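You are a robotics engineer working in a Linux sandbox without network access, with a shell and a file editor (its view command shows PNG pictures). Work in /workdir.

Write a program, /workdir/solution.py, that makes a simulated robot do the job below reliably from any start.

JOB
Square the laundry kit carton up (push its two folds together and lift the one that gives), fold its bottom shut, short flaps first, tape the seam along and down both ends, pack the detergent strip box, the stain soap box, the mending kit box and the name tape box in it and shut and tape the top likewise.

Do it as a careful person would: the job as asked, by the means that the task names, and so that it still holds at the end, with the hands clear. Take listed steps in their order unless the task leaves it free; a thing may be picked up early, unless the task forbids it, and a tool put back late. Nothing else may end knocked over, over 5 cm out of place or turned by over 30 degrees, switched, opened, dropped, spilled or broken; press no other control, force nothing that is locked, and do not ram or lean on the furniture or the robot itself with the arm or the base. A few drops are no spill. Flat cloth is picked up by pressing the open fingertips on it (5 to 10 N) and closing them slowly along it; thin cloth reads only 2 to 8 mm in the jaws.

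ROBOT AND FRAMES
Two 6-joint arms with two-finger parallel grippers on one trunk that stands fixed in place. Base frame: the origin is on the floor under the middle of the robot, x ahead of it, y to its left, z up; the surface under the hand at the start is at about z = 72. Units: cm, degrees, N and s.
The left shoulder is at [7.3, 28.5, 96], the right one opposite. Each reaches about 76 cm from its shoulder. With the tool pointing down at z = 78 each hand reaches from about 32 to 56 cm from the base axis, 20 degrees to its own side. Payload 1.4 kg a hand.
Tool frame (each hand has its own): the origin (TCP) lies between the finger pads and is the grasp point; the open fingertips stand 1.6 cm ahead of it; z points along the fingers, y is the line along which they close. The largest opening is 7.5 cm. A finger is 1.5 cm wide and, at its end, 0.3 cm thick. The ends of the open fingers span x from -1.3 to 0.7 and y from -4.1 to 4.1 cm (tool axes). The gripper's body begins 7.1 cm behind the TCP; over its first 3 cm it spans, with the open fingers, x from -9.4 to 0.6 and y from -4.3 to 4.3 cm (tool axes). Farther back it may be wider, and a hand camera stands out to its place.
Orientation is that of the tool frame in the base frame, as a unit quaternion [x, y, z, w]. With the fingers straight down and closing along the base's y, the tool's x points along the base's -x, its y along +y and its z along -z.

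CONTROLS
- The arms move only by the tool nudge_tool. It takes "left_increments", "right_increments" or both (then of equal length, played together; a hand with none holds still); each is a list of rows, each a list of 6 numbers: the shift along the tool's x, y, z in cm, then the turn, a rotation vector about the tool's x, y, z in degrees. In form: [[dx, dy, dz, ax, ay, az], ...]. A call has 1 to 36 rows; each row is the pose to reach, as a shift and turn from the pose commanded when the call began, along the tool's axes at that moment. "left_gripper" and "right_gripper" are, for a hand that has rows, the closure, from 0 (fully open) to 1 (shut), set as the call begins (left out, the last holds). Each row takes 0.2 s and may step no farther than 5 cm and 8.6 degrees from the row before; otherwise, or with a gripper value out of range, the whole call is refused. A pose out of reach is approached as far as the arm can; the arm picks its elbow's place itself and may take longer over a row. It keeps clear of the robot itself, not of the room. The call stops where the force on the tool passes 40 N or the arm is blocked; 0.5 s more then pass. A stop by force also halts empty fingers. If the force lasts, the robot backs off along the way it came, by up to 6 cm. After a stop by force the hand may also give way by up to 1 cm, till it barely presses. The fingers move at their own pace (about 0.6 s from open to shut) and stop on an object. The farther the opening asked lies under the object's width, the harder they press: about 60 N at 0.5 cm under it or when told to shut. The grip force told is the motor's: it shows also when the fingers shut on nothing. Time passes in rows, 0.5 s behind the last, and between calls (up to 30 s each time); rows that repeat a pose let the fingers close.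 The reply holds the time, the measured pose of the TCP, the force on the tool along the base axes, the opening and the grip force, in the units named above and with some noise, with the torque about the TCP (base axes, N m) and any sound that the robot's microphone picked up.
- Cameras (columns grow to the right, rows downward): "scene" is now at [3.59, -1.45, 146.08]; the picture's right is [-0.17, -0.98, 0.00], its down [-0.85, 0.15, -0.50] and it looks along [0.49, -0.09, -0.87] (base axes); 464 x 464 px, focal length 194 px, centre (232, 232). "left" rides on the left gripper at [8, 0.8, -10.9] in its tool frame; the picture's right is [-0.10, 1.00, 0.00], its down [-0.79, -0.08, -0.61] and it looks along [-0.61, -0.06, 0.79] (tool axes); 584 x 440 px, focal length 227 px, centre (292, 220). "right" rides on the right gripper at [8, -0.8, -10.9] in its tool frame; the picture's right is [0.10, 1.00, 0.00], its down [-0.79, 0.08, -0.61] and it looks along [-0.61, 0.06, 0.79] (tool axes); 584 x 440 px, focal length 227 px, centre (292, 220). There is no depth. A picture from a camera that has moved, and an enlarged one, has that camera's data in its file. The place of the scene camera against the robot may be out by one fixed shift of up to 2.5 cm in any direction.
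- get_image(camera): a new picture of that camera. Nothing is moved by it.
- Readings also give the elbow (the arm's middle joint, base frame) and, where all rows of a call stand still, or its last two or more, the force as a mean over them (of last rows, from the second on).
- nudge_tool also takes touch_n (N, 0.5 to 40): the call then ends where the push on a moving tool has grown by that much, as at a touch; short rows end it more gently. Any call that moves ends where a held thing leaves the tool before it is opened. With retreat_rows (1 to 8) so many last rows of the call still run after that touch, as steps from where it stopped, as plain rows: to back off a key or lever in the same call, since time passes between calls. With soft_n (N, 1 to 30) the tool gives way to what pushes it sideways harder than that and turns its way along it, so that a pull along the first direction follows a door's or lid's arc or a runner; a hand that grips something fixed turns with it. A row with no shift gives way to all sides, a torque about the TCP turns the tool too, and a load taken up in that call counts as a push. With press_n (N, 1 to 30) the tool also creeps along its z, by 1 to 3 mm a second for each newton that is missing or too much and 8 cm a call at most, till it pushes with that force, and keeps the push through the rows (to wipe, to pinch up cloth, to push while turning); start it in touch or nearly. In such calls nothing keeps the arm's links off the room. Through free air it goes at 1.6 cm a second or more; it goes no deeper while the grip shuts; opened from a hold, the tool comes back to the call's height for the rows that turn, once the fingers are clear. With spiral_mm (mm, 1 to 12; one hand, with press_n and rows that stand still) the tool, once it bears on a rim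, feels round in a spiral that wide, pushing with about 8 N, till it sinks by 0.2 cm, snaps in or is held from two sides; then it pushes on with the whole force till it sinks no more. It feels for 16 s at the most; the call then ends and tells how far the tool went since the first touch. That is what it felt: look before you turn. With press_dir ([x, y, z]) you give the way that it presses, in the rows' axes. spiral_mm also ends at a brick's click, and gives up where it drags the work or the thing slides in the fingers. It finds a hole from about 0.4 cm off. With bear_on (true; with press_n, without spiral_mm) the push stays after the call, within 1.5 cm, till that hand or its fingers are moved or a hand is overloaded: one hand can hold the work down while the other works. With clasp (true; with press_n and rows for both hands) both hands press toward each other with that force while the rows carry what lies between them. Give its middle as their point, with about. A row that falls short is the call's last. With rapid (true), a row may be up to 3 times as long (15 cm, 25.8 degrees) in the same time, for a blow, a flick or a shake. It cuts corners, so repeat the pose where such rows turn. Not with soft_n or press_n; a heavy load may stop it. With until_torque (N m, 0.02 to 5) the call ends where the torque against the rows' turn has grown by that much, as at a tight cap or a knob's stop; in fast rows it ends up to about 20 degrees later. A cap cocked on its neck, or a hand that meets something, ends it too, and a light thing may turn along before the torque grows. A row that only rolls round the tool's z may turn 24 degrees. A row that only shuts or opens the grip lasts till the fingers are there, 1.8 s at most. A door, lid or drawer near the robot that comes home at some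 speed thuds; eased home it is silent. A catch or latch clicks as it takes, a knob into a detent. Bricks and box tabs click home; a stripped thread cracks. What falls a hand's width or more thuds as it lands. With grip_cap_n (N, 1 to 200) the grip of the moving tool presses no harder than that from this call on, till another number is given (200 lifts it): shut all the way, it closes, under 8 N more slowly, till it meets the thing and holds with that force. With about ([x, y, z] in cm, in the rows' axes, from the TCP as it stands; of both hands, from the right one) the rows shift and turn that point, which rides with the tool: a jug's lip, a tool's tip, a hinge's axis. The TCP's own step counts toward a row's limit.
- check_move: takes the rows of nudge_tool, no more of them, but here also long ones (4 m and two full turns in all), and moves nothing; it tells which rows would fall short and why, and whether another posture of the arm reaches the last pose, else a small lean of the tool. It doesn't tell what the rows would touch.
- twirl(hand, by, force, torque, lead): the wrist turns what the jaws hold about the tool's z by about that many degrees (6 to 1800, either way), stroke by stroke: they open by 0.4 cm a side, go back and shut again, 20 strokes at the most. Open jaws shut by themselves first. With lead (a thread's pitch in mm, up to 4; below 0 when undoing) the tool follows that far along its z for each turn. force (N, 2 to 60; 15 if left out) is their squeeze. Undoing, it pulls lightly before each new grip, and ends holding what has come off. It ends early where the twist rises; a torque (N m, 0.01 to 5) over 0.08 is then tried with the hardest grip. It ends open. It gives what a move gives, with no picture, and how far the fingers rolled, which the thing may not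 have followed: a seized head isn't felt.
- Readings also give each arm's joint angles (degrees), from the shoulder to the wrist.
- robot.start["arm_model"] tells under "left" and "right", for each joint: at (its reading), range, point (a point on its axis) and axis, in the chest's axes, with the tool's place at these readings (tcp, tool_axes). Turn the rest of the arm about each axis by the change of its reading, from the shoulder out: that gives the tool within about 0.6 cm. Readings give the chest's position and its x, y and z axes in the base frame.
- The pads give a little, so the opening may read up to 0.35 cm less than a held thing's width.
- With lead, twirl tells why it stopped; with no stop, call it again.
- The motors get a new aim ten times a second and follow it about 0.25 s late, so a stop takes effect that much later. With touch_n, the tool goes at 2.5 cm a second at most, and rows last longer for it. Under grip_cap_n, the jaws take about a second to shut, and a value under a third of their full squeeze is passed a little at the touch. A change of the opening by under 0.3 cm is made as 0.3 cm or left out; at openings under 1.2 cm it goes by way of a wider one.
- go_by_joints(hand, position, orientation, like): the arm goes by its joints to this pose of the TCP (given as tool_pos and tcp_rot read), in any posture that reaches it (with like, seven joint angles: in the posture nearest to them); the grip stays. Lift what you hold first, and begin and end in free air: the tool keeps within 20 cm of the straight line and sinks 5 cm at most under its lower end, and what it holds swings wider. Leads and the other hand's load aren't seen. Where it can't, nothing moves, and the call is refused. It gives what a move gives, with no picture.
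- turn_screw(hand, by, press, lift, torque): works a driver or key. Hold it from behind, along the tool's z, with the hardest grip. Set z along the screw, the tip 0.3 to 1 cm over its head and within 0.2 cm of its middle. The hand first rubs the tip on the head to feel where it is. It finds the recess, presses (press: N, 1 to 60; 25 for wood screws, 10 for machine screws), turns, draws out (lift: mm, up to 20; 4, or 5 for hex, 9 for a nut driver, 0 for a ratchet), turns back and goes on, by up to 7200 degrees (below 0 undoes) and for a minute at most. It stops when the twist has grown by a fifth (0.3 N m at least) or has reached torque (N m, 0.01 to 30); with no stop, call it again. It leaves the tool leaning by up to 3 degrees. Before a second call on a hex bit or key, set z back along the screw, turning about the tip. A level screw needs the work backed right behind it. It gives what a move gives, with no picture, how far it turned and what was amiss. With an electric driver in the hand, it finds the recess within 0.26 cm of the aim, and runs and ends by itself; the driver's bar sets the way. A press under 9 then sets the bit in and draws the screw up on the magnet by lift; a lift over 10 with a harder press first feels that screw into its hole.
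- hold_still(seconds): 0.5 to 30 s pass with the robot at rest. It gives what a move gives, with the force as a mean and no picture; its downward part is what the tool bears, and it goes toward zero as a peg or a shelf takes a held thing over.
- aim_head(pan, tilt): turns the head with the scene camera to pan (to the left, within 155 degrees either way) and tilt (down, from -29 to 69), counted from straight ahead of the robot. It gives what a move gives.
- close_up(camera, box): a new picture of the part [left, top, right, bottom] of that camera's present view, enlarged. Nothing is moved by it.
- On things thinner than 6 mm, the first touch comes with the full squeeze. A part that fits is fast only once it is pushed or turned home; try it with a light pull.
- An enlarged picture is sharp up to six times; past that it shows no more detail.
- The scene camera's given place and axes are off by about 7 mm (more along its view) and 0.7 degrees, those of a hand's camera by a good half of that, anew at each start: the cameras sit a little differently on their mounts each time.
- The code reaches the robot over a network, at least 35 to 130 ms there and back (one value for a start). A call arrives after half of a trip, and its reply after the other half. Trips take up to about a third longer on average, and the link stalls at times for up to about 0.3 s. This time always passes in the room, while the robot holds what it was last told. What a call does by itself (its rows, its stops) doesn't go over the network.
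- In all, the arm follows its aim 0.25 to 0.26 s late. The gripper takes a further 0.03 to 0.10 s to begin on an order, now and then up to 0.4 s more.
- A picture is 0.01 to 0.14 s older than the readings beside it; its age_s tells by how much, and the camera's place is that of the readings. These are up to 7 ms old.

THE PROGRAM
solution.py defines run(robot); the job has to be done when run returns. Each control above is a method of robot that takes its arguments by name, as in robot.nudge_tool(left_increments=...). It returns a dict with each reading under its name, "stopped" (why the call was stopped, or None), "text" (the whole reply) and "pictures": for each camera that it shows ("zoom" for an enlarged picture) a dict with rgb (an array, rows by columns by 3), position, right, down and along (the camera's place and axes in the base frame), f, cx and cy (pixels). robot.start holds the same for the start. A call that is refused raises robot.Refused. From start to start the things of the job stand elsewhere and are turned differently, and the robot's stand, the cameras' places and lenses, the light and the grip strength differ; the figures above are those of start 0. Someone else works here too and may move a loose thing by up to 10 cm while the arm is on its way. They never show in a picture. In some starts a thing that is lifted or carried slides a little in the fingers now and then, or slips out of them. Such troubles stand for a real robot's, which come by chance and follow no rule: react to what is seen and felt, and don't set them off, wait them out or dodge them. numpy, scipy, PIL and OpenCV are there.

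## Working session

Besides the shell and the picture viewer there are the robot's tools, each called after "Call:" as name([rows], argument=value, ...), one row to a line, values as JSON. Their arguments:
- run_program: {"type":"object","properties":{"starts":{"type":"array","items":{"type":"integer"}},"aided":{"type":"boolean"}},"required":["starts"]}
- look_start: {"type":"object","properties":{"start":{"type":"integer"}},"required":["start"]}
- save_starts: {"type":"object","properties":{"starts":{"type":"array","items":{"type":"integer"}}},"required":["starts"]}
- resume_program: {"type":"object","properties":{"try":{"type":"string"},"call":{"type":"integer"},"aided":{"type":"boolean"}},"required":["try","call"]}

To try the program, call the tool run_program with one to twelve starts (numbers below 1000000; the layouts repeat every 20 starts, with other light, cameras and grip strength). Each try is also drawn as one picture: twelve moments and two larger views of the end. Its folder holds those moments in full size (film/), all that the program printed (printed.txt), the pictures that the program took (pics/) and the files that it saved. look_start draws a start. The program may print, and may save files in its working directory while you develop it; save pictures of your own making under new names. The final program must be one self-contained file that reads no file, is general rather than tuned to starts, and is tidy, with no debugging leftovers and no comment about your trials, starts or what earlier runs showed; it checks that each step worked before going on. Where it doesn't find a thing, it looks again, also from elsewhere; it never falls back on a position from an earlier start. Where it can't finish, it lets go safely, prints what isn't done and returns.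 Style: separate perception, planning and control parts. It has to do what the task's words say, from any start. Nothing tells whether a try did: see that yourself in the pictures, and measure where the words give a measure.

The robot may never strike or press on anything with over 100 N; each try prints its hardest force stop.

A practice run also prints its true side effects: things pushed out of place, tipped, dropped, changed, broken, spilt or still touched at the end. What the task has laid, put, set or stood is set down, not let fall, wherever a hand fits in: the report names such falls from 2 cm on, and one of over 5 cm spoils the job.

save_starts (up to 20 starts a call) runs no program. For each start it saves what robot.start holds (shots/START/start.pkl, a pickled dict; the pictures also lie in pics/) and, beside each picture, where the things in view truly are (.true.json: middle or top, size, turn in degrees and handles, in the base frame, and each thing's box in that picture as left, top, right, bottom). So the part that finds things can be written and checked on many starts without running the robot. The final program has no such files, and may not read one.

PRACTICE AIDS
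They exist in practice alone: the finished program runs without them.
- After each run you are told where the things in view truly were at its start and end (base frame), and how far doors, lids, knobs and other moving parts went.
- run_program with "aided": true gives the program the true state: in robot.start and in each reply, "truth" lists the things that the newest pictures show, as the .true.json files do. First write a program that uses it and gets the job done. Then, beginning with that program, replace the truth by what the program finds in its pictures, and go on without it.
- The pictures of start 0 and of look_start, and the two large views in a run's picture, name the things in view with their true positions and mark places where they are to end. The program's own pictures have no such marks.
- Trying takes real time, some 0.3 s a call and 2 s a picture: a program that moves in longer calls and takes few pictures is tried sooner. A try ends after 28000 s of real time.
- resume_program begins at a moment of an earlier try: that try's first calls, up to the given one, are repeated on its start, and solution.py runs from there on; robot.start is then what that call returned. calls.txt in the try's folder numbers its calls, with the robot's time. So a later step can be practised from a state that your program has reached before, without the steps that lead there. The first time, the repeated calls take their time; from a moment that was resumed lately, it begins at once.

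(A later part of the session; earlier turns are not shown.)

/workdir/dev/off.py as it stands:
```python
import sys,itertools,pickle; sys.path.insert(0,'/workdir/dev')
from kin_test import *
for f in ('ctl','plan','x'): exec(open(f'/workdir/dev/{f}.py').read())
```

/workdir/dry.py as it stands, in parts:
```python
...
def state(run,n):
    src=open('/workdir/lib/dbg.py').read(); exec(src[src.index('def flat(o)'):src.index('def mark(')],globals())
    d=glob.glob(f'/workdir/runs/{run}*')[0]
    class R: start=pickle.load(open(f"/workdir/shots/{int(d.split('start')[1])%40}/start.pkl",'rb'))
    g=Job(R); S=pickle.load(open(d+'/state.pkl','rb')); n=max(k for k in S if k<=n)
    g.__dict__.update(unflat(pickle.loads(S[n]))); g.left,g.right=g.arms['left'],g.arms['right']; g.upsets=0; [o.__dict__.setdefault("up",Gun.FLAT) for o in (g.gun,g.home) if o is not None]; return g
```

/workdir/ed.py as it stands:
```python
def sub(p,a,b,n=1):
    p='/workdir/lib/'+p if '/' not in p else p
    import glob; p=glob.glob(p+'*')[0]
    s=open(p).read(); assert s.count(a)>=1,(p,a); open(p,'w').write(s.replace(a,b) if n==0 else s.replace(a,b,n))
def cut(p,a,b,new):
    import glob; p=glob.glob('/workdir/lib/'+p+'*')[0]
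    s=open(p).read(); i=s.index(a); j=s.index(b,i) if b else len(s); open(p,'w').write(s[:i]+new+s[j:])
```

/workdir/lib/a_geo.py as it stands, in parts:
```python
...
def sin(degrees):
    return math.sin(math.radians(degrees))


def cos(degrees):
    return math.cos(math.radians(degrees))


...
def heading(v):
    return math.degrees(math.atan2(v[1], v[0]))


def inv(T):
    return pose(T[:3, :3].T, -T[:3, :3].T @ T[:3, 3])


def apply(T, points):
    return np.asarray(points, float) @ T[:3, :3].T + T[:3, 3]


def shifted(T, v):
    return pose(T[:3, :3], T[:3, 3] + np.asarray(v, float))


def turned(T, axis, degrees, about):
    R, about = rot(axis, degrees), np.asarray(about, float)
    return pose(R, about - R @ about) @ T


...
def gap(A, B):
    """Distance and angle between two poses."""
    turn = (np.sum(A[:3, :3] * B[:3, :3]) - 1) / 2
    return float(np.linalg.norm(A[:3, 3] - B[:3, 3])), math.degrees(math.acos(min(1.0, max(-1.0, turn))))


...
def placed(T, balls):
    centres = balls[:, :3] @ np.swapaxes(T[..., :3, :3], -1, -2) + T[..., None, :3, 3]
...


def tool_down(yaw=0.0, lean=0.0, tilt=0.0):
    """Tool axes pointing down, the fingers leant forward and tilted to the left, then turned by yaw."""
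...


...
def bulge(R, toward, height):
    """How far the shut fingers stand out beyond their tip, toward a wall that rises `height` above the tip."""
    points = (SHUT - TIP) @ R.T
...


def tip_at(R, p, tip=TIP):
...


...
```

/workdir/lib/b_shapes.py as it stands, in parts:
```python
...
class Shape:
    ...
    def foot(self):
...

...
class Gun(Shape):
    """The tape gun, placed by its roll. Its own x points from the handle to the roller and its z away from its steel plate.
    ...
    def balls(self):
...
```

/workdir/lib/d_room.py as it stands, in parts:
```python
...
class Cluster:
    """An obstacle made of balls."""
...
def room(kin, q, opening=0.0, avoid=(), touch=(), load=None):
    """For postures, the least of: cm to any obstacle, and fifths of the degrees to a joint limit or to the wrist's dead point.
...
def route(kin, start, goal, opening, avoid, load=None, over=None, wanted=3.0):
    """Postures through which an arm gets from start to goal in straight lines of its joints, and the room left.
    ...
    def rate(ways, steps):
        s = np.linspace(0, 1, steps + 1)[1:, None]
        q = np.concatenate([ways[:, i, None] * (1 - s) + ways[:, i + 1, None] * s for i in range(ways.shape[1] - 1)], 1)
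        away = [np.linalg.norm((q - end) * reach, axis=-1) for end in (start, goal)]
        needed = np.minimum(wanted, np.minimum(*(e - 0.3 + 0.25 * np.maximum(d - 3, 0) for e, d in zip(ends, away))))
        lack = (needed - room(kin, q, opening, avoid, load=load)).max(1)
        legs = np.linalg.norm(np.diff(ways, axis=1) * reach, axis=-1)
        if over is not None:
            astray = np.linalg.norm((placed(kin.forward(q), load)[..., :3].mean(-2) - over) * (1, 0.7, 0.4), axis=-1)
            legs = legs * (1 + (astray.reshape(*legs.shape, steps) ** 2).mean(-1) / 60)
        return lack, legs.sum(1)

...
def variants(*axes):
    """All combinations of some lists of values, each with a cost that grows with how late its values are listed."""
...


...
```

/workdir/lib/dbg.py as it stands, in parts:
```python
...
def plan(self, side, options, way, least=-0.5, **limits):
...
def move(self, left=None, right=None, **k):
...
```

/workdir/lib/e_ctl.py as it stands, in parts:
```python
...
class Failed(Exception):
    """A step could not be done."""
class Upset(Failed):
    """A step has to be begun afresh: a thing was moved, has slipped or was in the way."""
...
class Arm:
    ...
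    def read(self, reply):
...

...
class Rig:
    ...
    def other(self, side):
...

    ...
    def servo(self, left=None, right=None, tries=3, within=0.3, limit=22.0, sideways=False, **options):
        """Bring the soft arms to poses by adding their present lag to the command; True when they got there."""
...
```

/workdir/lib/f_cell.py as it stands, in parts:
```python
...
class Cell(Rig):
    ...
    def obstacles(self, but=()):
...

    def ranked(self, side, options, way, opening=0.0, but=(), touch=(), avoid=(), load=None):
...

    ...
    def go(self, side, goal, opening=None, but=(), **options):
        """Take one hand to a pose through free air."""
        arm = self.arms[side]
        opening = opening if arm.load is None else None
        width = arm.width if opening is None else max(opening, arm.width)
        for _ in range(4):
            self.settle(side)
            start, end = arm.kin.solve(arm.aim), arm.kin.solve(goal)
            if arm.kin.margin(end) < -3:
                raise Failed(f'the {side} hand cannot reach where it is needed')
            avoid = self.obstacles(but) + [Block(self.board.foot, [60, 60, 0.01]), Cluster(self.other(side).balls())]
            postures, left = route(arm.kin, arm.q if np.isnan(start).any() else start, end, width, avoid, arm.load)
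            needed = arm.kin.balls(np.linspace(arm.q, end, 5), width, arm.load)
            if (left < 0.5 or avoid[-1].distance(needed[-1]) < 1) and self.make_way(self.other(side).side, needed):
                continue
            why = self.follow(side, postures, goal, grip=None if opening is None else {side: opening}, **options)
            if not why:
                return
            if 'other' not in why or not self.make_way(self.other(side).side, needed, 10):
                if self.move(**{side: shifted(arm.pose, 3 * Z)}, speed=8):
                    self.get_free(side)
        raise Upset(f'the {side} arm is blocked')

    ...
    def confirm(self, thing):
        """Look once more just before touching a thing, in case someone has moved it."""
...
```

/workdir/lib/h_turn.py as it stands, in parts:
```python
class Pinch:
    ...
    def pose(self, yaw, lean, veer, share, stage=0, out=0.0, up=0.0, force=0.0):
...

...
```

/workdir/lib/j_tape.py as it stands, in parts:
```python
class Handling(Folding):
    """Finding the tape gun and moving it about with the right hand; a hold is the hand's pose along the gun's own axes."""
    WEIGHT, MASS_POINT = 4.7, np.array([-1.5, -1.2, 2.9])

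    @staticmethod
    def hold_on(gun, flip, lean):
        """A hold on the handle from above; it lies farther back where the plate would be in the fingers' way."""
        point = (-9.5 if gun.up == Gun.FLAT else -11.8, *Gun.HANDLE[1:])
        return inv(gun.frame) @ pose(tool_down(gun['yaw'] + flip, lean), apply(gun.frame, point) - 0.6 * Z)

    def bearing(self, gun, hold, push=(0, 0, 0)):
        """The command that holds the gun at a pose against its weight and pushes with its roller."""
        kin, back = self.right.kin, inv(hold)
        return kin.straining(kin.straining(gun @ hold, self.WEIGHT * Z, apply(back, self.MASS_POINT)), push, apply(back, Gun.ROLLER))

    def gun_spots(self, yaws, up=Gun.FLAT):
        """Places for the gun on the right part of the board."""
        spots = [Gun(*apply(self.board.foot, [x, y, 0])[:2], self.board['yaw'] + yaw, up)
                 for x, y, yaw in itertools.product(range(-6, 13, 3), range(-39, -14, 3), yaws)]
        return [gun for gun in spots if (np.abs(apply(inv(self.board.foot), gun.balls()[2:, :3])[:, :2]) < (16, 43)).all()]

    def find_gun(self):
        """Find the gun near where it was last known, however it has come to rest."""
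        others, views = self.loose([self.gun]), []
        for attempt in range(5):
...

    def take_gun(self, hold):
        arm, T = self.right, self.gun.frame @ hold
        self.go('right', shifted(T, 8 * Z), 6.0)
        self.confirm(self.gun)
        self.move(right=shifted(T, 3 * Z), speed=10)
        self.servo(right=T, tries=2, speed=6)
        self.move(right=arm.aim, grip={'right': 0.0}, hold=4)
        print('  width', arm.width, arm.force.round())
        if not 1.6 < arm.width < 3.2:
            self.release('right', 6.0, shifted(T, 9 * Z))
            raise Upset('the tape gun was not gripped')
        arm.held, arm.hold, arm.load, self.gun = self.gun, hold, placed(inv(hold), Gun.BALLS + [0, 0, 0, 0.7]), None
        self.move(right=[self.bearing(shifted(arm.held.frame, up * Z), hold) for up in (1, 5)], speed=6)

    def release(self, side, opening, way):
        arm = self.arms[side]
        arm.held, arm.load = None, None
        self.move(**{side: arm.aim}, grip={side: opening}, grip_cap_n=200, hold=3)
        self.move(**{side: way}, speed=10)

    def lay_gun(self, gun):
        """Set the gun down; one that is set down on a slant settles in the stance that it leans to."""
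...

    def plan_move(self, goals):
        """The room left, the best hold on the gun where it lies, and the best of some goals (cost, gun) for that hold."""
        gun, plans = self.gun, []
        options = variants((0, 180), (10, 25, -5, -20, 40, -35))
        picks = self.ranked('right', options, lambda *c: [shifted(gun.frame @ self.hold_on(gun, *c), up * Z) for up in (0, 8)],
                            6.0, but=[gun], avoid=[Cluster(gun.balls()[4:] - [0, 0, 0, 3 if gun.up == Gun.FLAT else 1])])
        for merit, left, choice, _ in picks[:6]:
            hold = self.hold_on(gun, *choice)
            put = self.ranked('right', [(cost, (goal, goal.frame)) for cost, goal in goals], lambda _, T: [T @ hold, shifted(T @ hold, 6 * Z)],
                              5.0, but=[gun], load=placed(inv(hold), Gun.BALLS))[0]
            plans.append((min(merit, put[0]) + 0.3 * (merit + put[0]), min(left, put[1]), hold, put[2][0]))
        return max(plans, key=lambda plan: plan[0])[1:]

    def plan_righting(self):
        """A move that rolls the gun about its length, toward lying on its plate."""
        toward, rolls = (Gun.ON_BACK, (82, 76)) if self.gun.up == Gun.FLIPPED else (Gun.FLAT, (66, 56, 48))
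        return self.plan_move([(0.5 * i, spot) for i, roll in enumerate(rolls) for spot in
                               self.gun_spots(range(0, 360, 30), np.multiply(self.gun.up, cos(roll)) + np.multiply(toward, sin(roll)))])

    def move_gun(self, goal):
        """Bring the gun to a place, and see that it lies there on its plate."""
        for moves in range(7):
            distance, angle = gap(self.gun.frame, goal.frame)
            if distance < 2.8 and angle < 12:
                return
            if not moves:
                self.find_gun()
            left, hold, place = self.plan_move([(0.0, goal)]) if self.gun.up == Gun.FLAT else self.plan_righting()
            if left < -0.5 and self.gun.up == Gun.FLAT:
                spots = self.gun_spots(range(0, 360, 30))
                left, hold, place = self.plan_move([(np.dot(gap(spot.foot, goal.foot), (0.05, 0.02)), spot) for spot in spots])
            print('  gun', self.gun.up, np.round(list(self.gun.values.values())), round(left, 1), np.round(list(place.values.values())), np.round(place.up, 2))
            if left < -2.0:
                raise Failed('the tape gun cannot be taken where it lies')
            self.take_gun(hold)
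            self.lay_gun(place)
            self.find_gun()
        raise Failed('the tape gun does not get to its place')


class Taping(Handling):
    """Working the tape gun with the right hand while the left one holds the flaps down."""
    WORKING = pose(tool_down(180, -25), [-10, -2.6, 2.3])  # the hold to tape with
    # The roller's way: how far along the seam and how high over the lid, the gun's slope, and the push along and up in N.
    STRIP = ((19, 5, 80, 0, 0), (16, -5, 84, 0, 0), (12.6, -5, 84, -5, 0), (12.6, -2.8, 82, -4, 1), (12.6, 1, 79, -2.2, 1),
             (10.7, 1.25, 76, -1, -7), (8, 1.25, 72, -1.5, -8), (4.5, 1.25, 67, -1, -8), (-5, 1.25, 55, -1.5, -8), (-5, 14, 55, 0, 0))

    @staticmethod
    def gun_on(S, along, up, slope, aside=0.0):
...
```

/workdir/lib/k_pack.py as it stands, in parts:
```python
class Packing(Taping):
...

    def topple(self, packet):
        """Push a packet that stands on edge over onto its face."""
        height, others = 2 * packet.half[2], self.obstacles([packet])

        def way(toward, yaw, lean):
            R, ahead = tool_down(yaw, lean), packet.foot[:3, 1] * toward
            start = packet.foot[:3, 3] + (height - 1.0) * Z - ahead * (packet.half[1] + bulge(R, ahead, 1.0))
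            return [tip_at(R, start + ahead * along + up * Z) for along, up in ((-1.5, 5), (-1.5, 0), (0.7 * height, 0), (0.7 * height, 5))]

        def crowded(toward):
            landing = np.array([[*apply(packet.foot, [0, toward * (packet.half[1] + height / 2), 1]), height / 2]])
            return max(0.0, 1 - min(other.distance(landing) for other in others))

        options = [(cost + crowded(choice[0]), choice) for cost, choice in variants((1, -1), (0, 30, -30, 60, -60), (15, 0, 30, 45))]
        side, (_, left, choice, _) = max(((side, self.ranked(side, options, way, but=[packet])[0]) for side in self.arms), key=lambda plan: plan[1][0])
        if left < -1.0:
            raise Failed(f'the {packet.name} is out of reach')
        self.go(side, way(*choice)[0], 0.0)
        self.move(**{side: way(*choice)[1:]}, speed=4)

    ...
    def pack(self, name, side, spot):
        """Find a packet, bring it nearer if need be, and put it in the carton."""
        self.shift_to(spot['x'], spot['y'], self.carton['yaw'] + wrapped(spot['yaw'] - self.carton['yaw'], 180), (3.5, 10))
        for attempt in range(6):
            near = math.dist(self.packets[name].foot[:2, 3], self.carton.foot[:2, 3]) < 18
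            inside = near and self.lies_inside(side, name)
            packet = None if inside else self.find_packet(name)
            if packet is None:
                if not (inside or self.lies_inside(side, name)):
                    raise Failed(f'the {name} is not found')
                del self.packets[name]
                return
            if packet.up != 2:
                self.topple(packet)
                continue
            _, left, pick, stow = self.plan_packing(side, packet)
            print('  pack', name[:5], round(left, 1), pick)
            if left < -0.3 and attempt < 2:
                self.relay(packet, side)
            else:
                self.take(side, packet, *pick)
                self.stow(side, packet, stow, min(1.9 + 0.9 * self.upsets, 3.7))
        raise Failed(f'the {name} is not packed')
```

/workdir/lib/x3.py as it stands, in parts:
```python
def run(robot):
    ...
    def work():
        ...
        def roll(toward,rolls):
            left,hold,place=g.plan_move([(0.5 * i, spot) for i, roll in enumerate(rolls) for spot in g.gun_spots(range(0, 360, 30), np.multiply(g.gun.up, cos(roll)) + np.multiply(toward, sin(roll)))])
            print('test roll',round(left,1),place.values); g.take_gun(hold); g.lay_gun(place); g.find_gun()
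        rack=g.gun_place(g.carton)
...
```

```bash
cd /workdir; cat > t.py <<'E'
from ed import *
sub('d_',' * (1, 0.7, 0.4), axis=-1)',' * (1, 1, 0.4), axis=-1)')
sub('f_','''            postures, left = route(arm.kin, arm.q if np.isnan(start).any() else start, end, width, avoid, arm.load)
''','''            over = apply(self.board.foot, [0, -25, 0]) if arm.load is not None and isinstance(arm.held, Gun) else None
            postures, left = route(arm.kin, arm.q if np.isnan(start).any() else start, end, width, avoid, arm.load, over)
''')
cut('j_','    @staticmethod\n    def hold_on','    def bearing','''    @staticmethod
    def hold_on(gun, flip, lean, tilt=0.0):
        """A hold on the handle from above; it lies farther back where the plate would be in the fingers' way."""
        point = apply(gun.frame, (-9.5 if gun.up == Gun.FLAT else -11.8, *Gun.HANDLE[1:]))
        return inv(gun.frame) @ pose(tool_down(gun['yaw'] + flip, lean), point + (0.035 * abs(tilt) - 0.6) * Z)

    @staticmethod
    def reaching(gun, hold, tilt):
        """The hand's pose for a hold; if it comes tilted, the gun rolls into line as the fingers close."""
        T = gun.frame @ hold
        return turned(T, gun.foot[:3, 0], tilt, T[:3, 3])

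''')
cut('j_','    def take_gun','    def release','''    def take_gun(self, hold, tilt=0.0):
        arm, T = self.right, self.reaching(self.gun, hold, tilt)
        self.go('right', shifted(T, 8 * Z), 6.0)
        self.confirm(self.gun)
        self.move(right=shifted(T, 3 * Z), speed=10)
        self.servo(right=T, tries=2, speed=6)
        self.move(right=arm.aim, grip={'right': 0.0}, hold=4)
        print('  width', arm.width, arm.force.round())
        if not 1.6 < arm.width < 3.5:
            self.release('right', 6.0, shifted(T, 9 * Z))
            raise Upset('the tape gun was not gripped')
        arm.held, arm.hold, arm.load, self.gun = self.gun, hold, placed(inv(hold), Gun.BALLS + [0, 0, 0, 0.7]), None
        self.move(right=[self.bearing(shifted(T @ inv(hold), up * Z), hold) for up in (1, 5 + 0.1 * abs(tilt))], speed=6)

''')
cut('j_','    def plan_move','    def plan_righting','''    def holds(self, gun):
        """The ranked ways (flip, lean, tilt) to take the gun where it is."""
        options = [(cost + 0.05 * abs(choice[2]), choice) for cost, choice in variants((0, 180), (10, 25, -5, -20, 40, -35), (0, 12, -12, 24, -24))]

        def way(*choice):
            return [shifted(self.reaching(gun, self.hold_on(gun, *choice), choice[2]), up * Z) for up in (0, 8)]

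        roll = Cluster(gun.balls()[4:] - [0, 0, 0, 3 if gun.up == Gun.FLAT else 1])
        return self.ranked('right', options, way, 6.0, but=[self.gun], avoid=[roll])

    def plan_move(self, goals):
        """The room left, the best hold and tilt to take the gun with, and the best of some goals (cost, gun) for that hold."""
        plans = []
        for merit, left, choice, _ in self.holds(self.gun)[:8]:
            hold = self.hold_on(self.gun, *choice)
            put = self.ranked('right', [(cost, (goal, goal.frame)) for cost, goal in goals], lambda _, T: [T @ hold, shifted(T @ hold, 6 * Z)],
                              5.0, but=[self.gun], load=placed(inv(hold), Gun.BALLS))[0]
            plans.append((min(merit, put[0]) + 0.3 * (merit + put[0]), min(left, put[1]), (hold, choice[2]), put[2][0]))
        return max(plans, key=lambda plan: plan[0])[1:]

''')
cut('j_','    def move_gun','class Taping','''    def topple(self, thing, half, height, cost):
        """Push a thing that stands on edge over with a fingertip, at some height; `cost` rates its own y (1) or the opposite way."""
        def way(toward, yaw, lean):
            R, ahead = tool_down(yaw, lean), thing.foot[:3, 1] * toward
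            start = thing.foot[:3, 3] + height * Z - ahead * (half + bulge(R, ahead, 2.0))
            return [tip_at(R, start + ahead * along + up * Z) for along, up in ((-2, 6), (-2, 0), (0.85 * height, 0), (0.85 * height, 6))]

        costs = {toward: cost(toward) for toward in (1, -1)}
        options = [(price + costs[choice[0]], choice) for price, choice in variants(costs, (0, 30, -30, 60, -60, -90), (15, 0, 30, 45, 55))]
        side, (_, left, choice, _) = max(((side, self.ranked(side, options, way, but=[thing])[0]) for side in self.arms), key=lambda plan: plan[1][0])
        print('  topple', side, round(left, 1), choice, costs)
        if left < -1.0:
            raise Failed(f'the {thing.name} is out of reach')
        self.go(side, way(*choice)[0], 0.0)
        self.move(**{side: way(*choice)[1:]}, speed=4)

    def topple_gun(self):
        """Tip the gun over to the side where it stays on the board and can be taken."""
        def cost(toward):
            T = turned(self.gun.frame, self.gun.foot[:3, 0], -90 * toward, apply(self.gun.foot, [0, 2.6 * toward, 0]))
            fallen = Gun(*apply(T, Gun.MIDDLE * Z)[:2], heading(T[:3, 0]), Gun.FLAT if T[2, 2] > 0 else Gun.FLIPPED)
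            free = min(obstacle.distance(fallen.balls()) for obstacle in self.obstacles([self.gun]))
            beyond = (np.abs(apply(inv(self.board.foot), fallen.foot[:3, 3])[:2]) - (16, 44)).max()
            return 1.5 * (fallen.up == Gun.FLIPPED) + np.clip([-self.holds(fallen)[0][1], -free, beyond], 0, 6).sum()

        self.topple(self.gun, 2.9, 9.0, cost)

    def move_gun(self, goal):
        """Bring the gun to a place, and see that it lies there on its plate."""
        for moves in range(8):
            distance, angle = gap(self.gun.frame, goal.frame)
            if distance < 2.8 and angle < 12:
                return
            if not moves:
                self.find_gun()
            left, hold, place = self.plan_move([(0.0, goal)]) if self.gun.up == Gun.FLAT else self.plan_righting()
            if left < -0.5 and self.gun.up == Gun.FLAT:
                spots = self.gun_spots(range(0, 360, 30))
                left, hold, place = self.plan_move([(np.dot(gap(spot.foot, goal.foot), (0.05, 0.02)), spot) for spot in spots])
            print('  gun', self.gun.up, np.round(list(self.gun.values.values())), round(left, 1), hold[1], np.round(list(place.values.values())), np.round(place.up, 2))
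            if left < -0.5 and self.gun.up in (Gun.ON_BACK, Gun.ON_BELLY):
                self.topple_gun()
            elif left < -2.0:
                raise Failed('the tape gun cannot be taken where it lies')
            else:
                self.take_gun(*hold)
                self.lay_gun(place)
            self.find_gun()
        raise Failed('the tape gun does not get to its place')


''')
cut('k_','    def topple','    def take','''    def topple_packet(self, packet):
        """Push a packet that stands on edge over onto its face, toward where there is room."""
        def crowded(toward):
            landing = np.array([[*apply(packet.foot, [0, toward * packet.half[1:].sum(), 1]), packet.half[2]]])
            return max(0.0, 1 - min(other.distance(landing) for other in self.obstacles([packet])))

        self.topple(packet, packet.half[1], 2 * packet.half[2] - 1.0, crowded)

''')
sub('k_','self.topple(packet)\n                continue','self.topple_packet(packet)\n                continue')
sub('x3','g.take_gun(hold)','g.take_gun(*hold)')
E
python3 t.py; cat > t2.py <<'E'
exec(open('/workdir/dry.py').read())
import time
for run,n,G in (('120_start33',271,Gun(37,-57,79,Gun.ON_BACK)),('120_start25',263,Gun(57,-34,98,Gun.ON_BACK))):
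    g=state(run,n); g.gun=G; t=time.time()
    print([(round(p[1],1),p[2]) for p in g.holds(G)[:5]])
    l,h,p=g.plan_righting(); print(l,h[1],p.values,p.up,time.time()-t)
    g.go=lambda *a,**k:None; g.move=g.go
    g.topple_gun()
E
python3 t2.py
```

```text
[(np.float64(-2.1), (0, -20, 0)), (np.float64(-2.4), (180, 25, 0)), (np.float64(-1.6), (180, 25, -12)), (np.float64(-2.0), (180, 25, 12)), (np.float64(-1.1), (180, 25, -24))]
-2.369118186388196 0 {'x': np.float64(39.391876186698376), 'y': np.float64(-50.6353798761871), 'yaw': np.float64(237.23161448696763)} [ 0.21 -0.52  0.83] 1.1658523082733154
  topple right 4.0 (-1, 0, 15) {1: np.float64(4.2183426049870345), -1: np.float64(2.785434033802642)}
[(np.float64(0.5), (0, 10, -12)), (np.float64(0.4), (180, 10, -12)), (np.float64(0.8), (0, 10, -24)), (np.float64(0.1), (0, -5, -12)), (np.float64(0.7), (180, 10, -24))]
0.46759759346483065 -12 {'x': np.float64(39.91403227146954), 'y': np.float64(-54.45393695242649), 'yaw': np.float64(242.98985436209804)} [ 0.21 -0.52  0.83] 1.049088478088379
  topple right -0.4 (1, 0, 30) {1: np.float64(2.9318855355395583), -1: np.float64(17.83518717668027)}
```

```bash
cd /workdir; cat > t.py <<'E'
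from ed import *
cut('j_','        return self.plan_move([(0.5 * i, spot)','    def topple(','''        middle = apply(self.board.foot, [2, -28, 0])
        return self.plan_move([(0.5 * i + 0.08 * math.dist(middle, spot.foot[:3, 3]), spot) for i, roll in enumerate(rolls) for spot in
                               self.gun_spots(range(0, 360, 30), np.multiply(self.gun.up, cos(roll)) + np.multiply(toward, sin(roll)))])

''')
E
python3 t.py; python3 t2.py | cut -c1-200; ./mkj x3
```

```text
[(np.float64(-2.1), (0, -20, 0)), (np.float64(-2.4), (180, 25, 0)), (np.float64(-1.6), (180, 25, -12)), (np.float64(-2.0), (180, 25, 12)), (np.float64(-1.1), (180, 25, -24))]
-2.369118186388196 0 {'x': np.float64(30.547275664228298), 'y': np.float64(-47.20419325958896), 'yaw': np.float64(147.23161448696763)} [ 0.21 -0.52  0.83] 1.1176533699035645
  topple right 4.0 (-1, 0, 15) {1: np.float64(4.2183426049870345), -1: np.float64(2.785434033802642)}
[(np.float64(0.5), (0, 10, -12)), (np.float64(0.4), (180, 10, -12)), (np.float64(0.8), (0, 10, -24)), (np.float64(0.1), (0, -5, -12)), (np.float64(0.7), (180, 10, -24))]
0.46759759346483065 -12 {'x': np.float64(45.43643288051986), 'y': np.float64(-45.153233134265164), 'yaw': np.float64(302.989854362098)} [ 0.25 -0.62  0.74] 1.0064911842346191
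  topple right -0.4 (1, 0, 30) {1: np.float64(2.9318855355395583), -1: np.float64(17.83518717668027)}
```

Call:
resume_program(try="120_start33", call=271, aided=true)

```text
start 33: the program ran to its end; ended at 938 s after 155 calls; force stops 0; side effects: none; picture: runs/124_start33/film.png
truly, at the start (base frame, cm): laundry kit carton middle [34.1, -8.1, 73.1], turned -91.0 degrees; detergent strip box middle [50.5, 15.6, 74.3], turned 104.0 degrees; laundry kit carton inside top [29.7, -8.0, 80.7], turned -91.0 degrees; stain soap box middle [33.7, 25.9, 74.4], turned -167.0 degrees; mending kit box middle [30.7, 14.5, 74.0], turned -88.0 degrees; name tape box middle [23.3, 16.7, 74.1], turned -94.0 degrees; black work board middle [34.9, -16.6, 72.4], turned -91.0 degrees; laundry kit carton back wall middle [33.8, -23.1, 74.0], turned to 178.0 degrees (shut 90.0, open 0.0); laundry kit carton left wall middle [34.2, -4.6, 73.7], turned to 2.0 degrees (shut 90.0, open 0.0); laundry kit carton front top flap middle [43.0, -8.3, 73.1], turned to 0.0 degrees (shut 90.0, open 0.0); laundry kit carton back top flap middle [42.7, -23.3, 74.0], turned to 0.0 degrees (shut 90.0, open 0.0); laundry kit carton left top flap middle [42.7, -4.8, 73.7], turned to 0.0 degrees (shut 90.0, open 0.0); laundry kit carton front bottom flap middle [25.3, -7.9, 73.1], turned to 0.0 degrees (shut 90.0, open 0.0); laundry kit carton back bottom flap middle [24.9, -22.9, 74.0], turned to 0.0 degrees (shut 90.0, open 0.0); laundry kit carton left bottom flap middle [25.7, -4.4, 73.7], turned to 0.0 degrees (shut 90.0, open 0.0); carton leaflet middle [64.6, -16.3, 85.3], turned -90.0 degrees
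truly, at the end (base frame, cm): laundry kit carton middle [40.3, -1.4, 85.5], turned 144.0 degrees; detergent strip box middle [50.5, 15.6, 74.3], turned 104.0 degrees; laundry kit carton inside top [35.7, -7.6, 90.0], turned 144.0 degrees; stain soap box middle [33.7, 25.9, 74.4], turned -167.0 degrees; mending kit box middle [30.7, 14.5, 74.0], turned -88.0 degrees; name tape box middle [23.3, 16.7, 74.1], turned -94.0 degrees; laundry kit carton right bottom flap middle [29.9, -3.2, 89.5], turned to 100.7 degrees (shut 90.0, open 0.0); red tape gun middle [33.7, -51.6, 75.8], turned 14.0 degrees; laundry kit carton right wall middle [26.8, -1.1, 85.5], turned to 90.7 degrees (shut 90.0, open 0.0); laundry kit carton front bottom flap middle [38.0, -4.5, 90.6], turned to 90.8 degrees (shut 90.0, open 0.0); laundry kit carton back bottom flap middle [33.6, -10.9, 90.6], turned to 90.8 degrees (shut 90.0, open 0.0); laundry kit carton right top flap middle [26.8, -1.1, 77.1], turned to -0.0 degrees (shut 90.0, open 0.0); laundry kit carton front top flap middle [40.2, -1.4, 76.7], turned to 0.8 degrees (shut 90.0, open 0.0); laundry kit carton back wall middle [31.4, -13.9, 85.5], turned to 89.3 degrees (shut 90.0, open 0.0); laundry kit carton back top flap middle [31.4, -13.9, 76.7], turned to 0.9 degrees (shut 90.0, open 0.0); black work board middle [34.9, -16.6, 72.4], turned -91.0 degrees
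truly, parts that move: laundry kit carton back wall turns from 90 (shut) to 0 (open) degrees: 178 at the start, 89.3 to 178 on the way, 89.3 at the end; laundry kit carton left wall turns from 90 (shut) to 0 (open) degrees: 2 at the start, 2 to 90.7 on the way, 90.7 at the end; laundry kit carton front top flap turns from 90 (shut) to 0 (open) degrees: 0 at the start, 0 to 0.8 on the way, 0.8 at the end; laundry kit carton back top flap turns from 90 (shut) to 0 (open) degrees: 0 at the start, 0 to 0.9 on the way, 0.9 at the end; laundry kit carton left top flap turns from 90 (shut) to 0 (open) degrees: 0 at the start, 0 to 1.2 on the way, 1.2 at the end; laundry kit carton front bottom flap turns from 90 (shut) to 0 (open) degrees: 0 at the start, 0 to 90.8 on the way, 90.8 at the end; laundry kit carton back bottom flap turns from 90 (shut) to 0 (open) degrees: 0 at the start, 0 to 90.9 on the way, 90.8 at the end; laundry kit carton left bottom flap turns from 90 (shut) to 0 (open) degrees: 0 at the start, 0 to 100.1 on the way, 100.1 at the end
resumed 120_start33 271 2.9
#426 938s end 36,-8,86/-36 | 36,-8/-37 90,90,90,90,90
```

Call:
resume_program(try="120_start25", call=263, aided=true)

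```text
start 25: the program ran to its end; ended at 792 s after 146 calls; force stops 0; side effects: none; picture: runs/125_start25/film.png
truly, at the start (base frame, cm): laundry kit carton middle [39.3, -10.3, 73.1], turned -88.0 degrees; detergent strip box middle [53.3, 10.2, 74.3], turned -53.0 degrees; laundry kit carton inside top [34.9, -10.5, 80.7], turned -88.0 degrees; stain soap box middle [38.9, 24.1, 74.4], turned 49.0 degrees; mending kit box middle [34.5, 12.1, 74.0], turned -85.0 degrees; name tape box middle [27.0, 13.8, 74.1], turned -91.0 degrees; laundry kit carton left bottom flap middle [30.7, -7.1, 73.7], turned to 0.0 degrees (shut 90.0, open 0.0); laundry kit carton front bottom flap middle [30.5, -10.6, 73.1], turned to 0.0 degrees (shut 90.0, open 0.0); laundry kit carton left wall middle [39.2, -6.8, 73.7], turned to 2.0 degrees (shut 90.0, open 0.0); black work board middle [40.6, -18.8, 72.4], turned -88.0 degrees; laundry kit carton back bottom flap middle [31.0, -25.6, 74.0], turned to 0.0 degrees (shut 90.0, open 0.0); laundry kit carton left top flap middle [47.7, -6.5, 73.7], turned to 0.0 degrees (shut 90.0, open 0.0); laundry kit carton back wall middle [39.9, -25.3, 74.0], turned to 178.0 degrees (shut 90.0, open 0.0); laundry kit carton front top flap middle [48.2, -10.0, 73.1], turned to 0.0 degrees (shut 90.0, open 0.0); laundry kit carton back top flap middle [48.7, -25.0, 74.0], turned to 0.0 degrees (shut 90.0, open 0.0); carton leaflet middle [71.2, -12.8, 85.3], turned -88.0 degrees
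truly, at the end (base frame, cm): laundry kit carton middle [41.5, -7.5, 85.5], turned 143.0 degrees; detergent strip box middle [53.3, 10.2, 74.3], turned -53.0 degrees; laundry kit carton inside top [36.8, -13.6, 90.0], turned 143.0 degrees; stain soap box middle [38.9, 24.1, 74.4], turned 49.0 degrees; mending kit box middle [34.5, 12.1, 74.0], turned -85.0 degrees; name tape box middle [27.0, 13.8, 74.1], turned -91.0 degrees; laundry kit carton front bottom flap middle [39.1, -10.5, 90.6], turned to 90.5 degrees (shut 90.0, open 0.0); red tape gun middle [41.5, -51.8, 75.8], turned 35.0 degrees; laundry kit carton right bottom flap middle [30.5, -9.0, 89.6], turned to 99.5 degrees (shut 90.0, open 0.0); laundry kit carton right wall middle [27.6, -6.6, 85.5], turned to 87.4 degrees (shut 90.0, open 0.0); laundry kit carton back bottom flap middle [33.9, -16.3, 90.6], turned to 90.5 degrees (shut 90.0, open 0.0); laundry kit carton left bottom flap middle [42.5, -17.8, 89.6], turned to 99.7 degrees (shut 90.0, open 0.0); laundry kit carton front top flap middle [41.4, -7.6, 76.7], turned to 0.9 degrees (shut 90.0, open 0.0); laundry kit carton right top flap middle [27.7, -6.6, 77.0], turned to 0.1 degrees (shut 90.0, open 0.0); laundry kit carton left wall middle [45.4, -20.2, 85.5], turned to 87.4 degrees (shut 90.0, open 0.0); laundry kit carton back wall middle [31.6, -19.3, 85.5], turned to 92.6 degrees (shut 90.0, open 0.0)
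truly, parts that move: laundry kit carton left bottom flap turns from 90 (shut) to 0 (open) degrees: 0 at the start, 0 to 100 on the way, 99.7 at the end; laundry kit carton front bottom flap turns from 90 (shut) to 0 (open) degrees: 0 at the start, 0 to 90.5 on the way, 90.5 at the end; laundry kit carton left wall turns from 90 (shut) to 0 (open) degrees: 2 at the start, 2 to 87.4 on the way, 87.4 at the end; laundry kit carton back bottom flap turns from 90 (shut) to 0 (open) degrees: 0 at the start, 0 to 90.6 on the way, 90.5 at the end; laundry kit carton left top flap turns from 90 (shut) to 0 (open) degrees: 0 at the start, 0 to 0.4 on the way, 0.4 at the end; laundry kit carton back wall turns from 90 (shut) to 0 (open) degrees: 178 at the start, 92.6 to 178 on the way, 92.6 at the end; laundry kit carton front top flap turns from 90 (shut) to 0 (open) degrees: 0 at the start, 0 to 1 on the way, 0.9 at the end; laundry kit carton back top flap turns from 90 (shut) to 0 (open) degrees: 0 at the start, 0 to 0.4 on the way, 0.4 at the end
resumed 120_start25 263 0.0
#409 792s end 37,-13,86/-38 | 37,-14/-37 90,90,90,90,90
```

```bash
cd /workdir; for r in 124_start33 125_start25; do grep -v "fit tape\|confirm" runs/$r/log.txt | cut -c1-150 | head -50; echo; done
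```

```text
  found 274 (0.375, -0.927, 0) [ 37. -57.  79.] (90, 81.0, array([-0.6, -0.3,  1. ])) []
  gun (0.375, -0.927, 0) [ 37. -57.  79.] -2.4 0 [ 31. -47. 147.] [ 0.21 -0.52  0.83]
  topple right 4.0 (-1, 0, 15) {1: np.float64(3.7122000555209294), -1: np.float64(2.523899936078874)}
  found 279 (0, 0, 1) [ 45. -59.  53.] (0, 54.0, array([ 0. , -0.6,  0. ])) []
  gun (0, 0, 1) [ 45. -59.  53.] 0.8 0 [ 36. -50.  13.] [0 0 1]
  width 2.42 [-1.  3. 33.]
  found 298 (0, 0, 1) [ 37. -50.  15.] (0, 15.0, array([ 0.1, -0.6,  0. ])) []
#298 608s move_g 36,-10,86/-37 | 36,-11/-39 90,90,90,90,90 
test roll 2.1 {'x': np.float64(45.529769756232476), 'y': np.float64(-47.92867292325111), 'yaw': np.float64(87.23161448696763)}
  width 2.17 [-2.  1.  1.]
  found 315 (0.375, -0.927, 0) [ 45. -48.  91.] (90, 94.0, array([-0.7, -0.5,  1. ])) []
test roll 0.9 {'x': np.float64(42.67816687056407), 'y': np.float64(-44.78727817211785), 'yaw': np.float64(87.23161448696763)}
  width 3.38 [-3.  2.  0.]
  found 341 (0, 0, -1) [ 40. -44. 106.] (180, 107.0, array([-0.3, -0.3, -0.3])) []
  found 353 (0, 0, -1) [ 40. -44. 106.] (180, 107.0, array([-0.3, -0.3, -0.3])) []
  gun (0, 0, -1) [ 40. -44. 106.] 0.9 12 [ 34. -44. 177.] [ 0.36 -0.9  -0.24]
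  width 2.17 [-2.  0.  0.]
  found 370 (0.375, -0.927, 0) [ 35. -42. 168.] (90, 168.0, array([-0.6, -0.1,  0.8])) []
  gun (0.375, -0.927, 0) [ 35. -42. 168.] 0.9 0 [ 33. -50. 207.] [ 0.21 -0.52  0.83]
  width 3.41 [ 1. -1.  1.]
  found 387 (0, 0, 1) [ 32. -49. 205.] (0, -155.0, array([-0.8, -0.6,  0. ])) []
  gun (0, 0, 1) [ 32. -49. 205.] 2.1 0 [ 36. -50.  13.] [0 0 1]
  width 2.17 [ 1. -0.  3.]
the tape gun has slipped out of the fingers; trying again
  found 409 (0, 0, 1) [ 35. -44.  78.] (0, 79.0, array([-0.4, -0.2,  0. ])) []
  gun (0, 0, 1) [ 35. -44.  78.] 2.1 0 [ 36. -50.  13.] [0 0 1]
  width 2.17 [-2.  2.  0.]
  found 426 (0, 0, 1) [ 37. -51.  14.] (0, 14.0, array([ 0.2, -0.6,  0. ])) []
#426 938s move_g 36,-8,86/-36 | 36,-8/-37 90,90,90,90,90 
#426 938s end 36,-8,86/-36 | 36,-8/-37 90,90,90,90,90 

  found 266 (0.375, -0.927, 0) [ 57. -34.  98.] (90, 96.0, array([1.2, 1.4, 0.3])) []
  gun (0.375, -0.927, 0) [ 57. -34.  98.] 0.8 -12 [ 45. -45. 303.] [ 0.25 -0.62  0.74]
  width 3.53 [-1.  1.  2.]
the tape gun was not gripped; trying again
  found 285 (0.375, -0.927, 0) [ 57. -33. 101.] (90, 99.0, array([1.3, 1.5, 0.3])) []
  gun (0.375, -0.927, 0) [ 57. -33. 101.] 0.2 -12 [ 49. -48. 273.] [ 0.21 -0.52  0.83]
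  width 4.16 [-1. -1.  4.]
the tape gun was not gripped; trying again
!! limit right [ -16.   62.   39.   73.   76. -117.]
  found 304 (0.375, -0.927, 0) [ 57. -33. 104.] (90, 103.0, array([1. , 1.4, 0.3])) []
  gun (0.375, -0.927, 0) [ 57. -33. 104.] -0.4 -12 [ 46. -48. 333.] [ 0.25 -0.62  0.74]
!! limit right [ -16.   64.   39.   72.   75. -119.]
!! limit right [ -16.   64.   42.   69.   75. -119.]
!! limit right [ -16.   68.   48.   58.   75. -119.]
!! limit right [ -16.   68.   49.   58.   75. -119.]
  width 3.58 [ 3. -2.  3.]
!! limit right [ -16.   68.   49.   58.   75. -119.]
!! limit right [ -16.   62.   39.   73.   75. -119.]
the tape gun was not gripped; trying again
  found 323 (0.375, -0.927, 0) [ 57. -33. 107.] (90, 107.0, array([1. , 1.3, 1. ])) []
  gun (0.375, -0.927, 0) [ 57. -33. 107.] -0.9 -24 [ 45. -45. 333.] [ 0.25 -0.62  0.74]
  topple right -0.5 (1, 30, 30) {1: np.float64(1.5), -1: np.float64(18.0)}
!! limit right [ -4.  59.  39.  57.  74. -31.]
  found 327 (0, 0, -1) [ 48. -37. 134.] (176, 134.0, array([1.1, 1.2, 0.5])) []
  gun (0, 0, -1) [ 48. -37. 134.] 1.0 -24 [ 43. -48. 183.] [ 0.36 -0.9  -0.24]
  width 2.66 [-13.   0.  24.]
  found 346 (0.375, -0.927, 0) [ 43. -47. 174.] (90, 173.0, array([0.4, 1. , 0.5])) []
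  gun (0.375, -0.927, 0) [ 43. -47. 174.] 0.5 12 [ 43. -54. 213.] [ 0.21 -0.52  0.83]
  width 3.42 [0. 0. 3.]
  found 361 (0, 0, 1) [ 42. -54. 219.] (0, -142.0, array([ 0.3, -0.4,  0. ])) []
  gun (0, 0, 1) [ 42. -54. 219.] 2.1 0 [ 46. -48.  35.] [0 0 1]
  width 2.18 [-1.  2.  2.]
  found 376 (0, 0, 1) [ 45. -49.  36.] (0, 34.0, array([1.6, 0.4, 0. ])) []
#376 721s move_g 37,-15,86/-39 | 37,-14/-37 90,90,90,90,90 
test roll 0.4 {'x': np.float64(42.75347126096284), 'y': np.float64(-51.30154322306062), 'yaw': np.float64(212.98985436209804)}
  width 2.18 [-1.  1. -0.]
  found 392 (0, 0, 1) [  46.  -53. -153.] (0, -154.0, array([ 0.1, -0.2,  0. ])) []
  found 394 (0, 0, 1) [  46.  -53. -153.] (0, -154.0, array([ 0.2, -0.2,  0. ])) []
  gun (0, 0, 1) [  46.  -53. -153.] 2.1 12 [ 46. -48.  35.] [0 0 1]
  width 2.2 [0. 0. 4.]
  found 409 (0, 0, 1) [ 45. -49.  36.] (0, 35.0, array([1.6, 0.3, 0. ])) []
#409 792s move_g 37,-13,86/-38 | 37,-14/-37 90,90,90,90,90 
#409 792s end 37,-13,86/-38 | 37,-14/-37 90,90,90,90,90 
```

```bash
cd /workdir; cat > t.py <<'E'
from ed import *
sub('j_','''        if not 1.6 < arm.width < 3.5:
''','''        if not -0.6 < arm.width - (2.2 if self.gun.up in (Gun.FLAT, Gun.FLIPPED) else 3.4) < 1.1:
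''')
E
python3 t.py; cat t_gun.py | head -30; cat lib/g_square.py
```

```text
exec(open('/workdir/dry.py').read())
import re
ST=dict(flat=Gun.FLAT,flip=Gun.FLIPPED,back=Gun.ON_BACK,belly=Gun.ON_BELLY)
def case(run,names,show=None):
    d=glob.glob(f'/workdir/runs/{run}*')[0]; views=[load(d+'/'+n) for n in names]
    t=views[0].d['truth'].get('red tape gun') or views[1].d['truth']['red tape gun']
    vals,st=views[0].d['carton']; vals=dict(vals); c=Carton(vals.pop('x'),vals.pop('y'),vals.pop('yaw'),st,**vals)
    out=[]; t0=time.time(); fits=[]
    for k,up in ST.items():
        f,r=fitted(Gun(t['centre'][0]+5,t['centre'][1]-4,0,up),views,22,180,[c]); fits.append((r,k,f))
        out.append(f"{k} {r:.2f} ({f['x']:.0f},{f['y']:.0f},{wrapped(f['yaw']):.0f})")
    r,k,f=max(fits,key=lambda x:x[0])
    print(run[-2:],names[0],t['tilt'],t['yaw'],'|',*out,'| miss',(apply(f.frame,Gun.HANDLE)-t['handles'][0]).round(1),f'{time.time()-t0:.0f}s')
    if show is not None: show+=[draw(v,[f]) for v in views]
if __name__=='__main__':
  ims=[]
  case('120_start25',['v230r','v231s']);case('120_start25',['v242r','v243s'],ims);case('120_start25',['v252r','v253s'])
  case('120_start33',['v236r','v237s']);case('120_start33',['v248r','v249s']);case('120_start33',['v258r','v259s','v261r'],ims)
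  for run in ('120_start21','120_start22','120_start26','120_start35'):
    d=glob.glob(f'/workdir/runs/{run}*')[0]; fs=sorted(os.path.basename(f)[:-4] for f in glob.glob(d+'/v???[rs].pkl')); k=0
    for a,b in zip(fs,fs[1:]):
        if a[-1]=='r' and b[-1]=='s' and int(b[1:4])==int(a[1:4])+1 and 150<int(a[1:4])<400 and k<2:
            k+=1; case(run,[a,b],ims if k==1 and run[-1] in '12' else None)
  sheet([cv2.resize(i,(500,int(500*i.shape[0]/i.shape[1]))) for i in ims],3)


# ======================================================================================
# Skills
# ======================================================================================

LYING_X = 40.0
WORK_PLACE = np.array([36.5, -9.0])


class Squaring(Cell):
    """Opening the flat carton into a square tube."""
    FACE = np.array([-0.3, 0.95, -0.6])  # where the finger's side bears on a wall
    ARC = (20, 17), (29, 13), (41, 10), (55, 7), (70, 5), (85, 3)  # the walls' angle and the push that it takes

    def square_up(self):
        for attempt in range(7):
            if self.carton['spread'] < 60 and not self.raise_fold(min(28 + 3 * attempt, 36)):
                self.find_tube(self.carton, 10, 15)
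                continue
            self.overfold(min(10 + 7 * attempt, 30))
            if self.carton['spread'] > 86 - attempt:
                return
        raise Failed('the carton is not squared up')

    def floor_wall(self):
        """A frame under the wall that the tube lies on, x along the tube and y to the left."""
        return self.carton.foot @ pose(rot(Z, -90), [7.5 * cos(self.carton['spread']), 0, 0])

    def find_tube(self, expected, span, turn):
        self.carton = expected
        floor = self.floor_wall()[:3, 3]
        views = self.watch(expected)
        tubes = [self.tube_on(floor, expected['yaw'], spread) for spread in (2, 20, 40, 60, 76, 90, 104)]
        tubes = [search(tube, views, (span, 4), turn, 1.6)[0] for tube in tubes]
        best = max(tubes, key=lambda tube: quality(tube, views, 0.8))
        best = scan(fitted(best, views, 2, 4)[0], 'spread', best['spread'] + np.arange(-8, 9, 2), views)
        self.carton, rating = fitted(best.changed(spread=max(best['spread'], 2)), views, 1, 2, spread=4)
        if rating < 0.5:
            self.find_carton(best, spread=10)

    @staticmethod
    def tube_on(floor, yaw, spread):
        x, y, _ = floor - rot(Z, yaw) @ X * 7.5 * cos(spread)
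        return Carton(x, y, yaw, 'lying', spread=spread)

    def raise_fold(self, push):
        """Push the folds together and lift the right one till the walls stand; False if it did not give.

        The flat carton gives best to a finger that overhangs the fold. A fingertip on the board has only just hold of the flat fold, so it lifts that once, then again with a deeper hold."""
        B, yaw, spread = self.floor_wall(), self.carton['yaw'], self.carton['spread']
        inward, standing, flat = B[:3, 1], self.tube_on(B[:3, 3], yaw, 90), spread < 10
        ahead, aside, _ = apply(inv(B), self.board.foot[:3, 3])
        outward, drift = np.clip((LYING_X - B[0, 3]) / B[0, 0], 0, max(0.0, ahead + 7)), np.clip(WORK_PLACE[1] + 2 - B[1, 3], min(aside + 1.5, 0.0), 0.0)
        first, floors = (2.0, 0.5) if flat else (spread, 2.2), [0.0, 0.0]

        def left(turn, lean, angle=0.0, out=0.0, up=0.0, force=0.0, down=0.0):
            T = B @ tip_at(rot(X, -np.interp(angle, (35, 85), (13, 33))) @ tool_down(turn, lean), [0, 11.3 + out, floors[0] + up])
            return self.left.kin.straining(T, -force * inward - down * Z)

        def right(turn, lean, angle, depth, out=0.0, up=0.0, force=0.0):
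            R = rot(X, np.interp(depth, (0.5, 1.3), (0.08 * angle - 2, 13 - 0.05 * angle))) @ tool_down(turn, lean + 0.1 * angle)
            fold = np.array([0, -11, 2 * PLY]) + rot(X, -angle) @ [0, -15.1, -2 * PLY]
            T = B @ tip_at(R, fold - Y * (bulge(R, Y, depth) + out) + Z * (floors[1] + up - depth))
            return self.right.kin.straining(T, force * inward)

        def swing(*steps, **options):
            """Both hands through steps (angle, depth, force) of the fold's arc; True if they were stopped."""
            return self.move([left(*l, angle, 0, 0.003 * angle, max(force, 2), 2) for angle, _, force in steps],
                             [right(*r, angle, depth, 0, 0, force) for angle, depth, force in steps], **options)

        def give_up():
            self.move(*([shifted(arm.pose, up * Z + 1.5 * arm.way * inward) for up in (0.5, 7)] for arm in self.arms.values()), speed=8)
            return False

        l = self.plan('left', variants((0, 12), (10, 0, 20, 30)), lambda *c: [left(*c, 85), left(*c, 85, 1, 5)],
                      but=self.loose(), touch=[Block(*standing.bounds())], least=-1.5)
        r = self.plan('right', variants((0, -12, -25), (15, 8, 0, -6)), lambda *c: [right(*c, 2, 0.5, 1.3), right(*c, 2, 0.5), right(*c, 90, 2)],
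                      but=[self.carton], least=-1.5)
        finger = np.vstack([placed(left(*l, angle, 1.7), hand_balls(0)) for angle in (0, 85)])
        if any(Block(*packet.bounds()).distance(finger) < 0.3 for packet in self.packets.values()):
            self.go('left', left(*l, 0, -0.5, 7), 0.0)
            self.move(left=[left(*l, 0, out, up) for out, up in ((-0.5, 1.7), (1.7, 1.4), (4.7, 1.2), (1, 3))], speed=5)
        self.go_both(left(*l, first[0], 1, 5), right(*r, *first, 1.3, 5), 0.0)
        self.confirm(self.carton)
        self.servo(left(*l, first[0], 1, 2), right(*r, *first, 1.3, 2 * flat), tries=2, speed=8)
        for i, arm in enumerate((self.left, self.right)[:1 + flat]):
            self.move(**{arm.side: shifted(arm.aim, -4 * Z)}, speed=2, touch_n=8)
            floors[i] = max(arm.tip[2] - BOARD_Z, -0.8)
        if max(floors) > 1.0:
            return give_up()
        self.move(left(*l, first[0], 1, 0, 0, 2), right(*r, *first, 1.1), speed=3, hold=1)
        swing((*first, 3), speed=3, hold=1)
        if flat:
            for angle, force, down, slide in ((3, 10, 2, 0), (3, 10, 2, outward), (3, push, 4, 0), (12, push, 4, 0)):
                B = B @ pose(p=slide * X)
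                self.carton = self.tube_on(B[:3, 3], yaw, 2)
                stopped = self.move(left(*l, 0, 0, 0, force, down), right(*r, angle, 0.5, 0, 0, force), speed=4 if angle < 5 else 2, hold=1)
                if stopped or min(self.left.force @ inward, -self.right.force @ inward) < 0.5 * force:
                    return give_up()
            apart_flat = np.linalg.norm(self.left.tip - self.right.tip)
            if swing(*[(angle, 0.4, force) for angle, force in self.ARC[:3]], speed=5, hold=1):
                return give_up()
            if np.linalg.norm(self.left.tip - self.right.tip) > apart_flat:
                swing((20, 0.4, 14), (3, 0.4, 8), (2, 0.4, 0), speed=5)
                return give_up()
            if swing(*[(angle, 0.4, force) for angle, force in self.ARC[3:]], speed=5, hold=10):
                return give_up()
            self.move(left(*l, 85, 0, 0, 2, 2), [right(*r, *step) for step in ((60, 0.4, 1), (40, 0.4, 1.5), (22, 0.4, 2), (14, 2.0, 1.5))], speed=8, hold=6)
            swing((14, 2.0, 3), (14, 2.0, 16), speed=4, hold=1)
        if swing(*[(angle, 1.3, force) for angle, force in self.ARC if angle > first[0]], speed=5) or np.linalg.norm(self.right.force) > 16:
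            return give_up()
        self.move([left(*l, 85, out, 0.7, 3) for out in (0, drift)], [shifted(self.right.aim, out * inward) for out in (0, drift)], speed=4)
        self.carton = self.tube_on(apply(B, [0, drift, 0]), yaw, 85)
        self.left.busy = True
        return True

    def overfold(self, seconds, angle=146):
        """Lean the walls past the square, so that they spring back to it."""
        B = self.floor_wall()

        def right(yaw, lean, tilt, a, radius=14.3):
            R = rot(X, -tilt) @ tool_down(yaw, lean)
            return B @ tip_at(R, [0, -10.8 - radius * cos(a), radius * sin(a)], self.FACE)

        r = self.plan('right', variants((0, 15, -15), (28, 20, 36, 12), (25, 18, 10)),
                      lambda *c: [right(*c, a) for a in (70, 102, angle)], but=self.loose(), least=-1.5)
        if self.left.busy:
            self.left.busy = False
            self.move(right=right(*r, 102, 14.6), speed=4, spin=20)
            self.move(left=[shifted(self.left.aim, apply(B, v) - B[:3, 3]) for v in ([0, 3, 3], [0, 18, 13])], speed=10)
        else:
            self.go('right', right(*r, 62, 19), 0.0)
            self.confirm(self.carton)
            self.move(right=[right(*r, 72, 14.8), right(*r, 102, 14.6)], speed=6)
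        self.make_way('left', self.right.kin.balls(self.right.kin.solve(np.array([right(*r, a) for a in (110, angle)]))), 4)
        self.move(right=[right(*r, a) for a in (112, 125)], speed=5)
        self.move(right=[right(*r, a) for a in (138, angle + 8)], speed=2.5, touch_n=10)
        self.wait(seconds)
        self.move(right=[right(*r, a, 14.5) for a in (125, 110, 95, 85)] + [right(*r[:2], 10, 70, 17)], speed=6)
        self.move(right=shifted(self.right.aim, 5 * Z - 4 * B[:3, 1]))
        self.find_tube(self.tube_on(B[:3, 3], self.carton['yaw'], 90), 8, 10)
```

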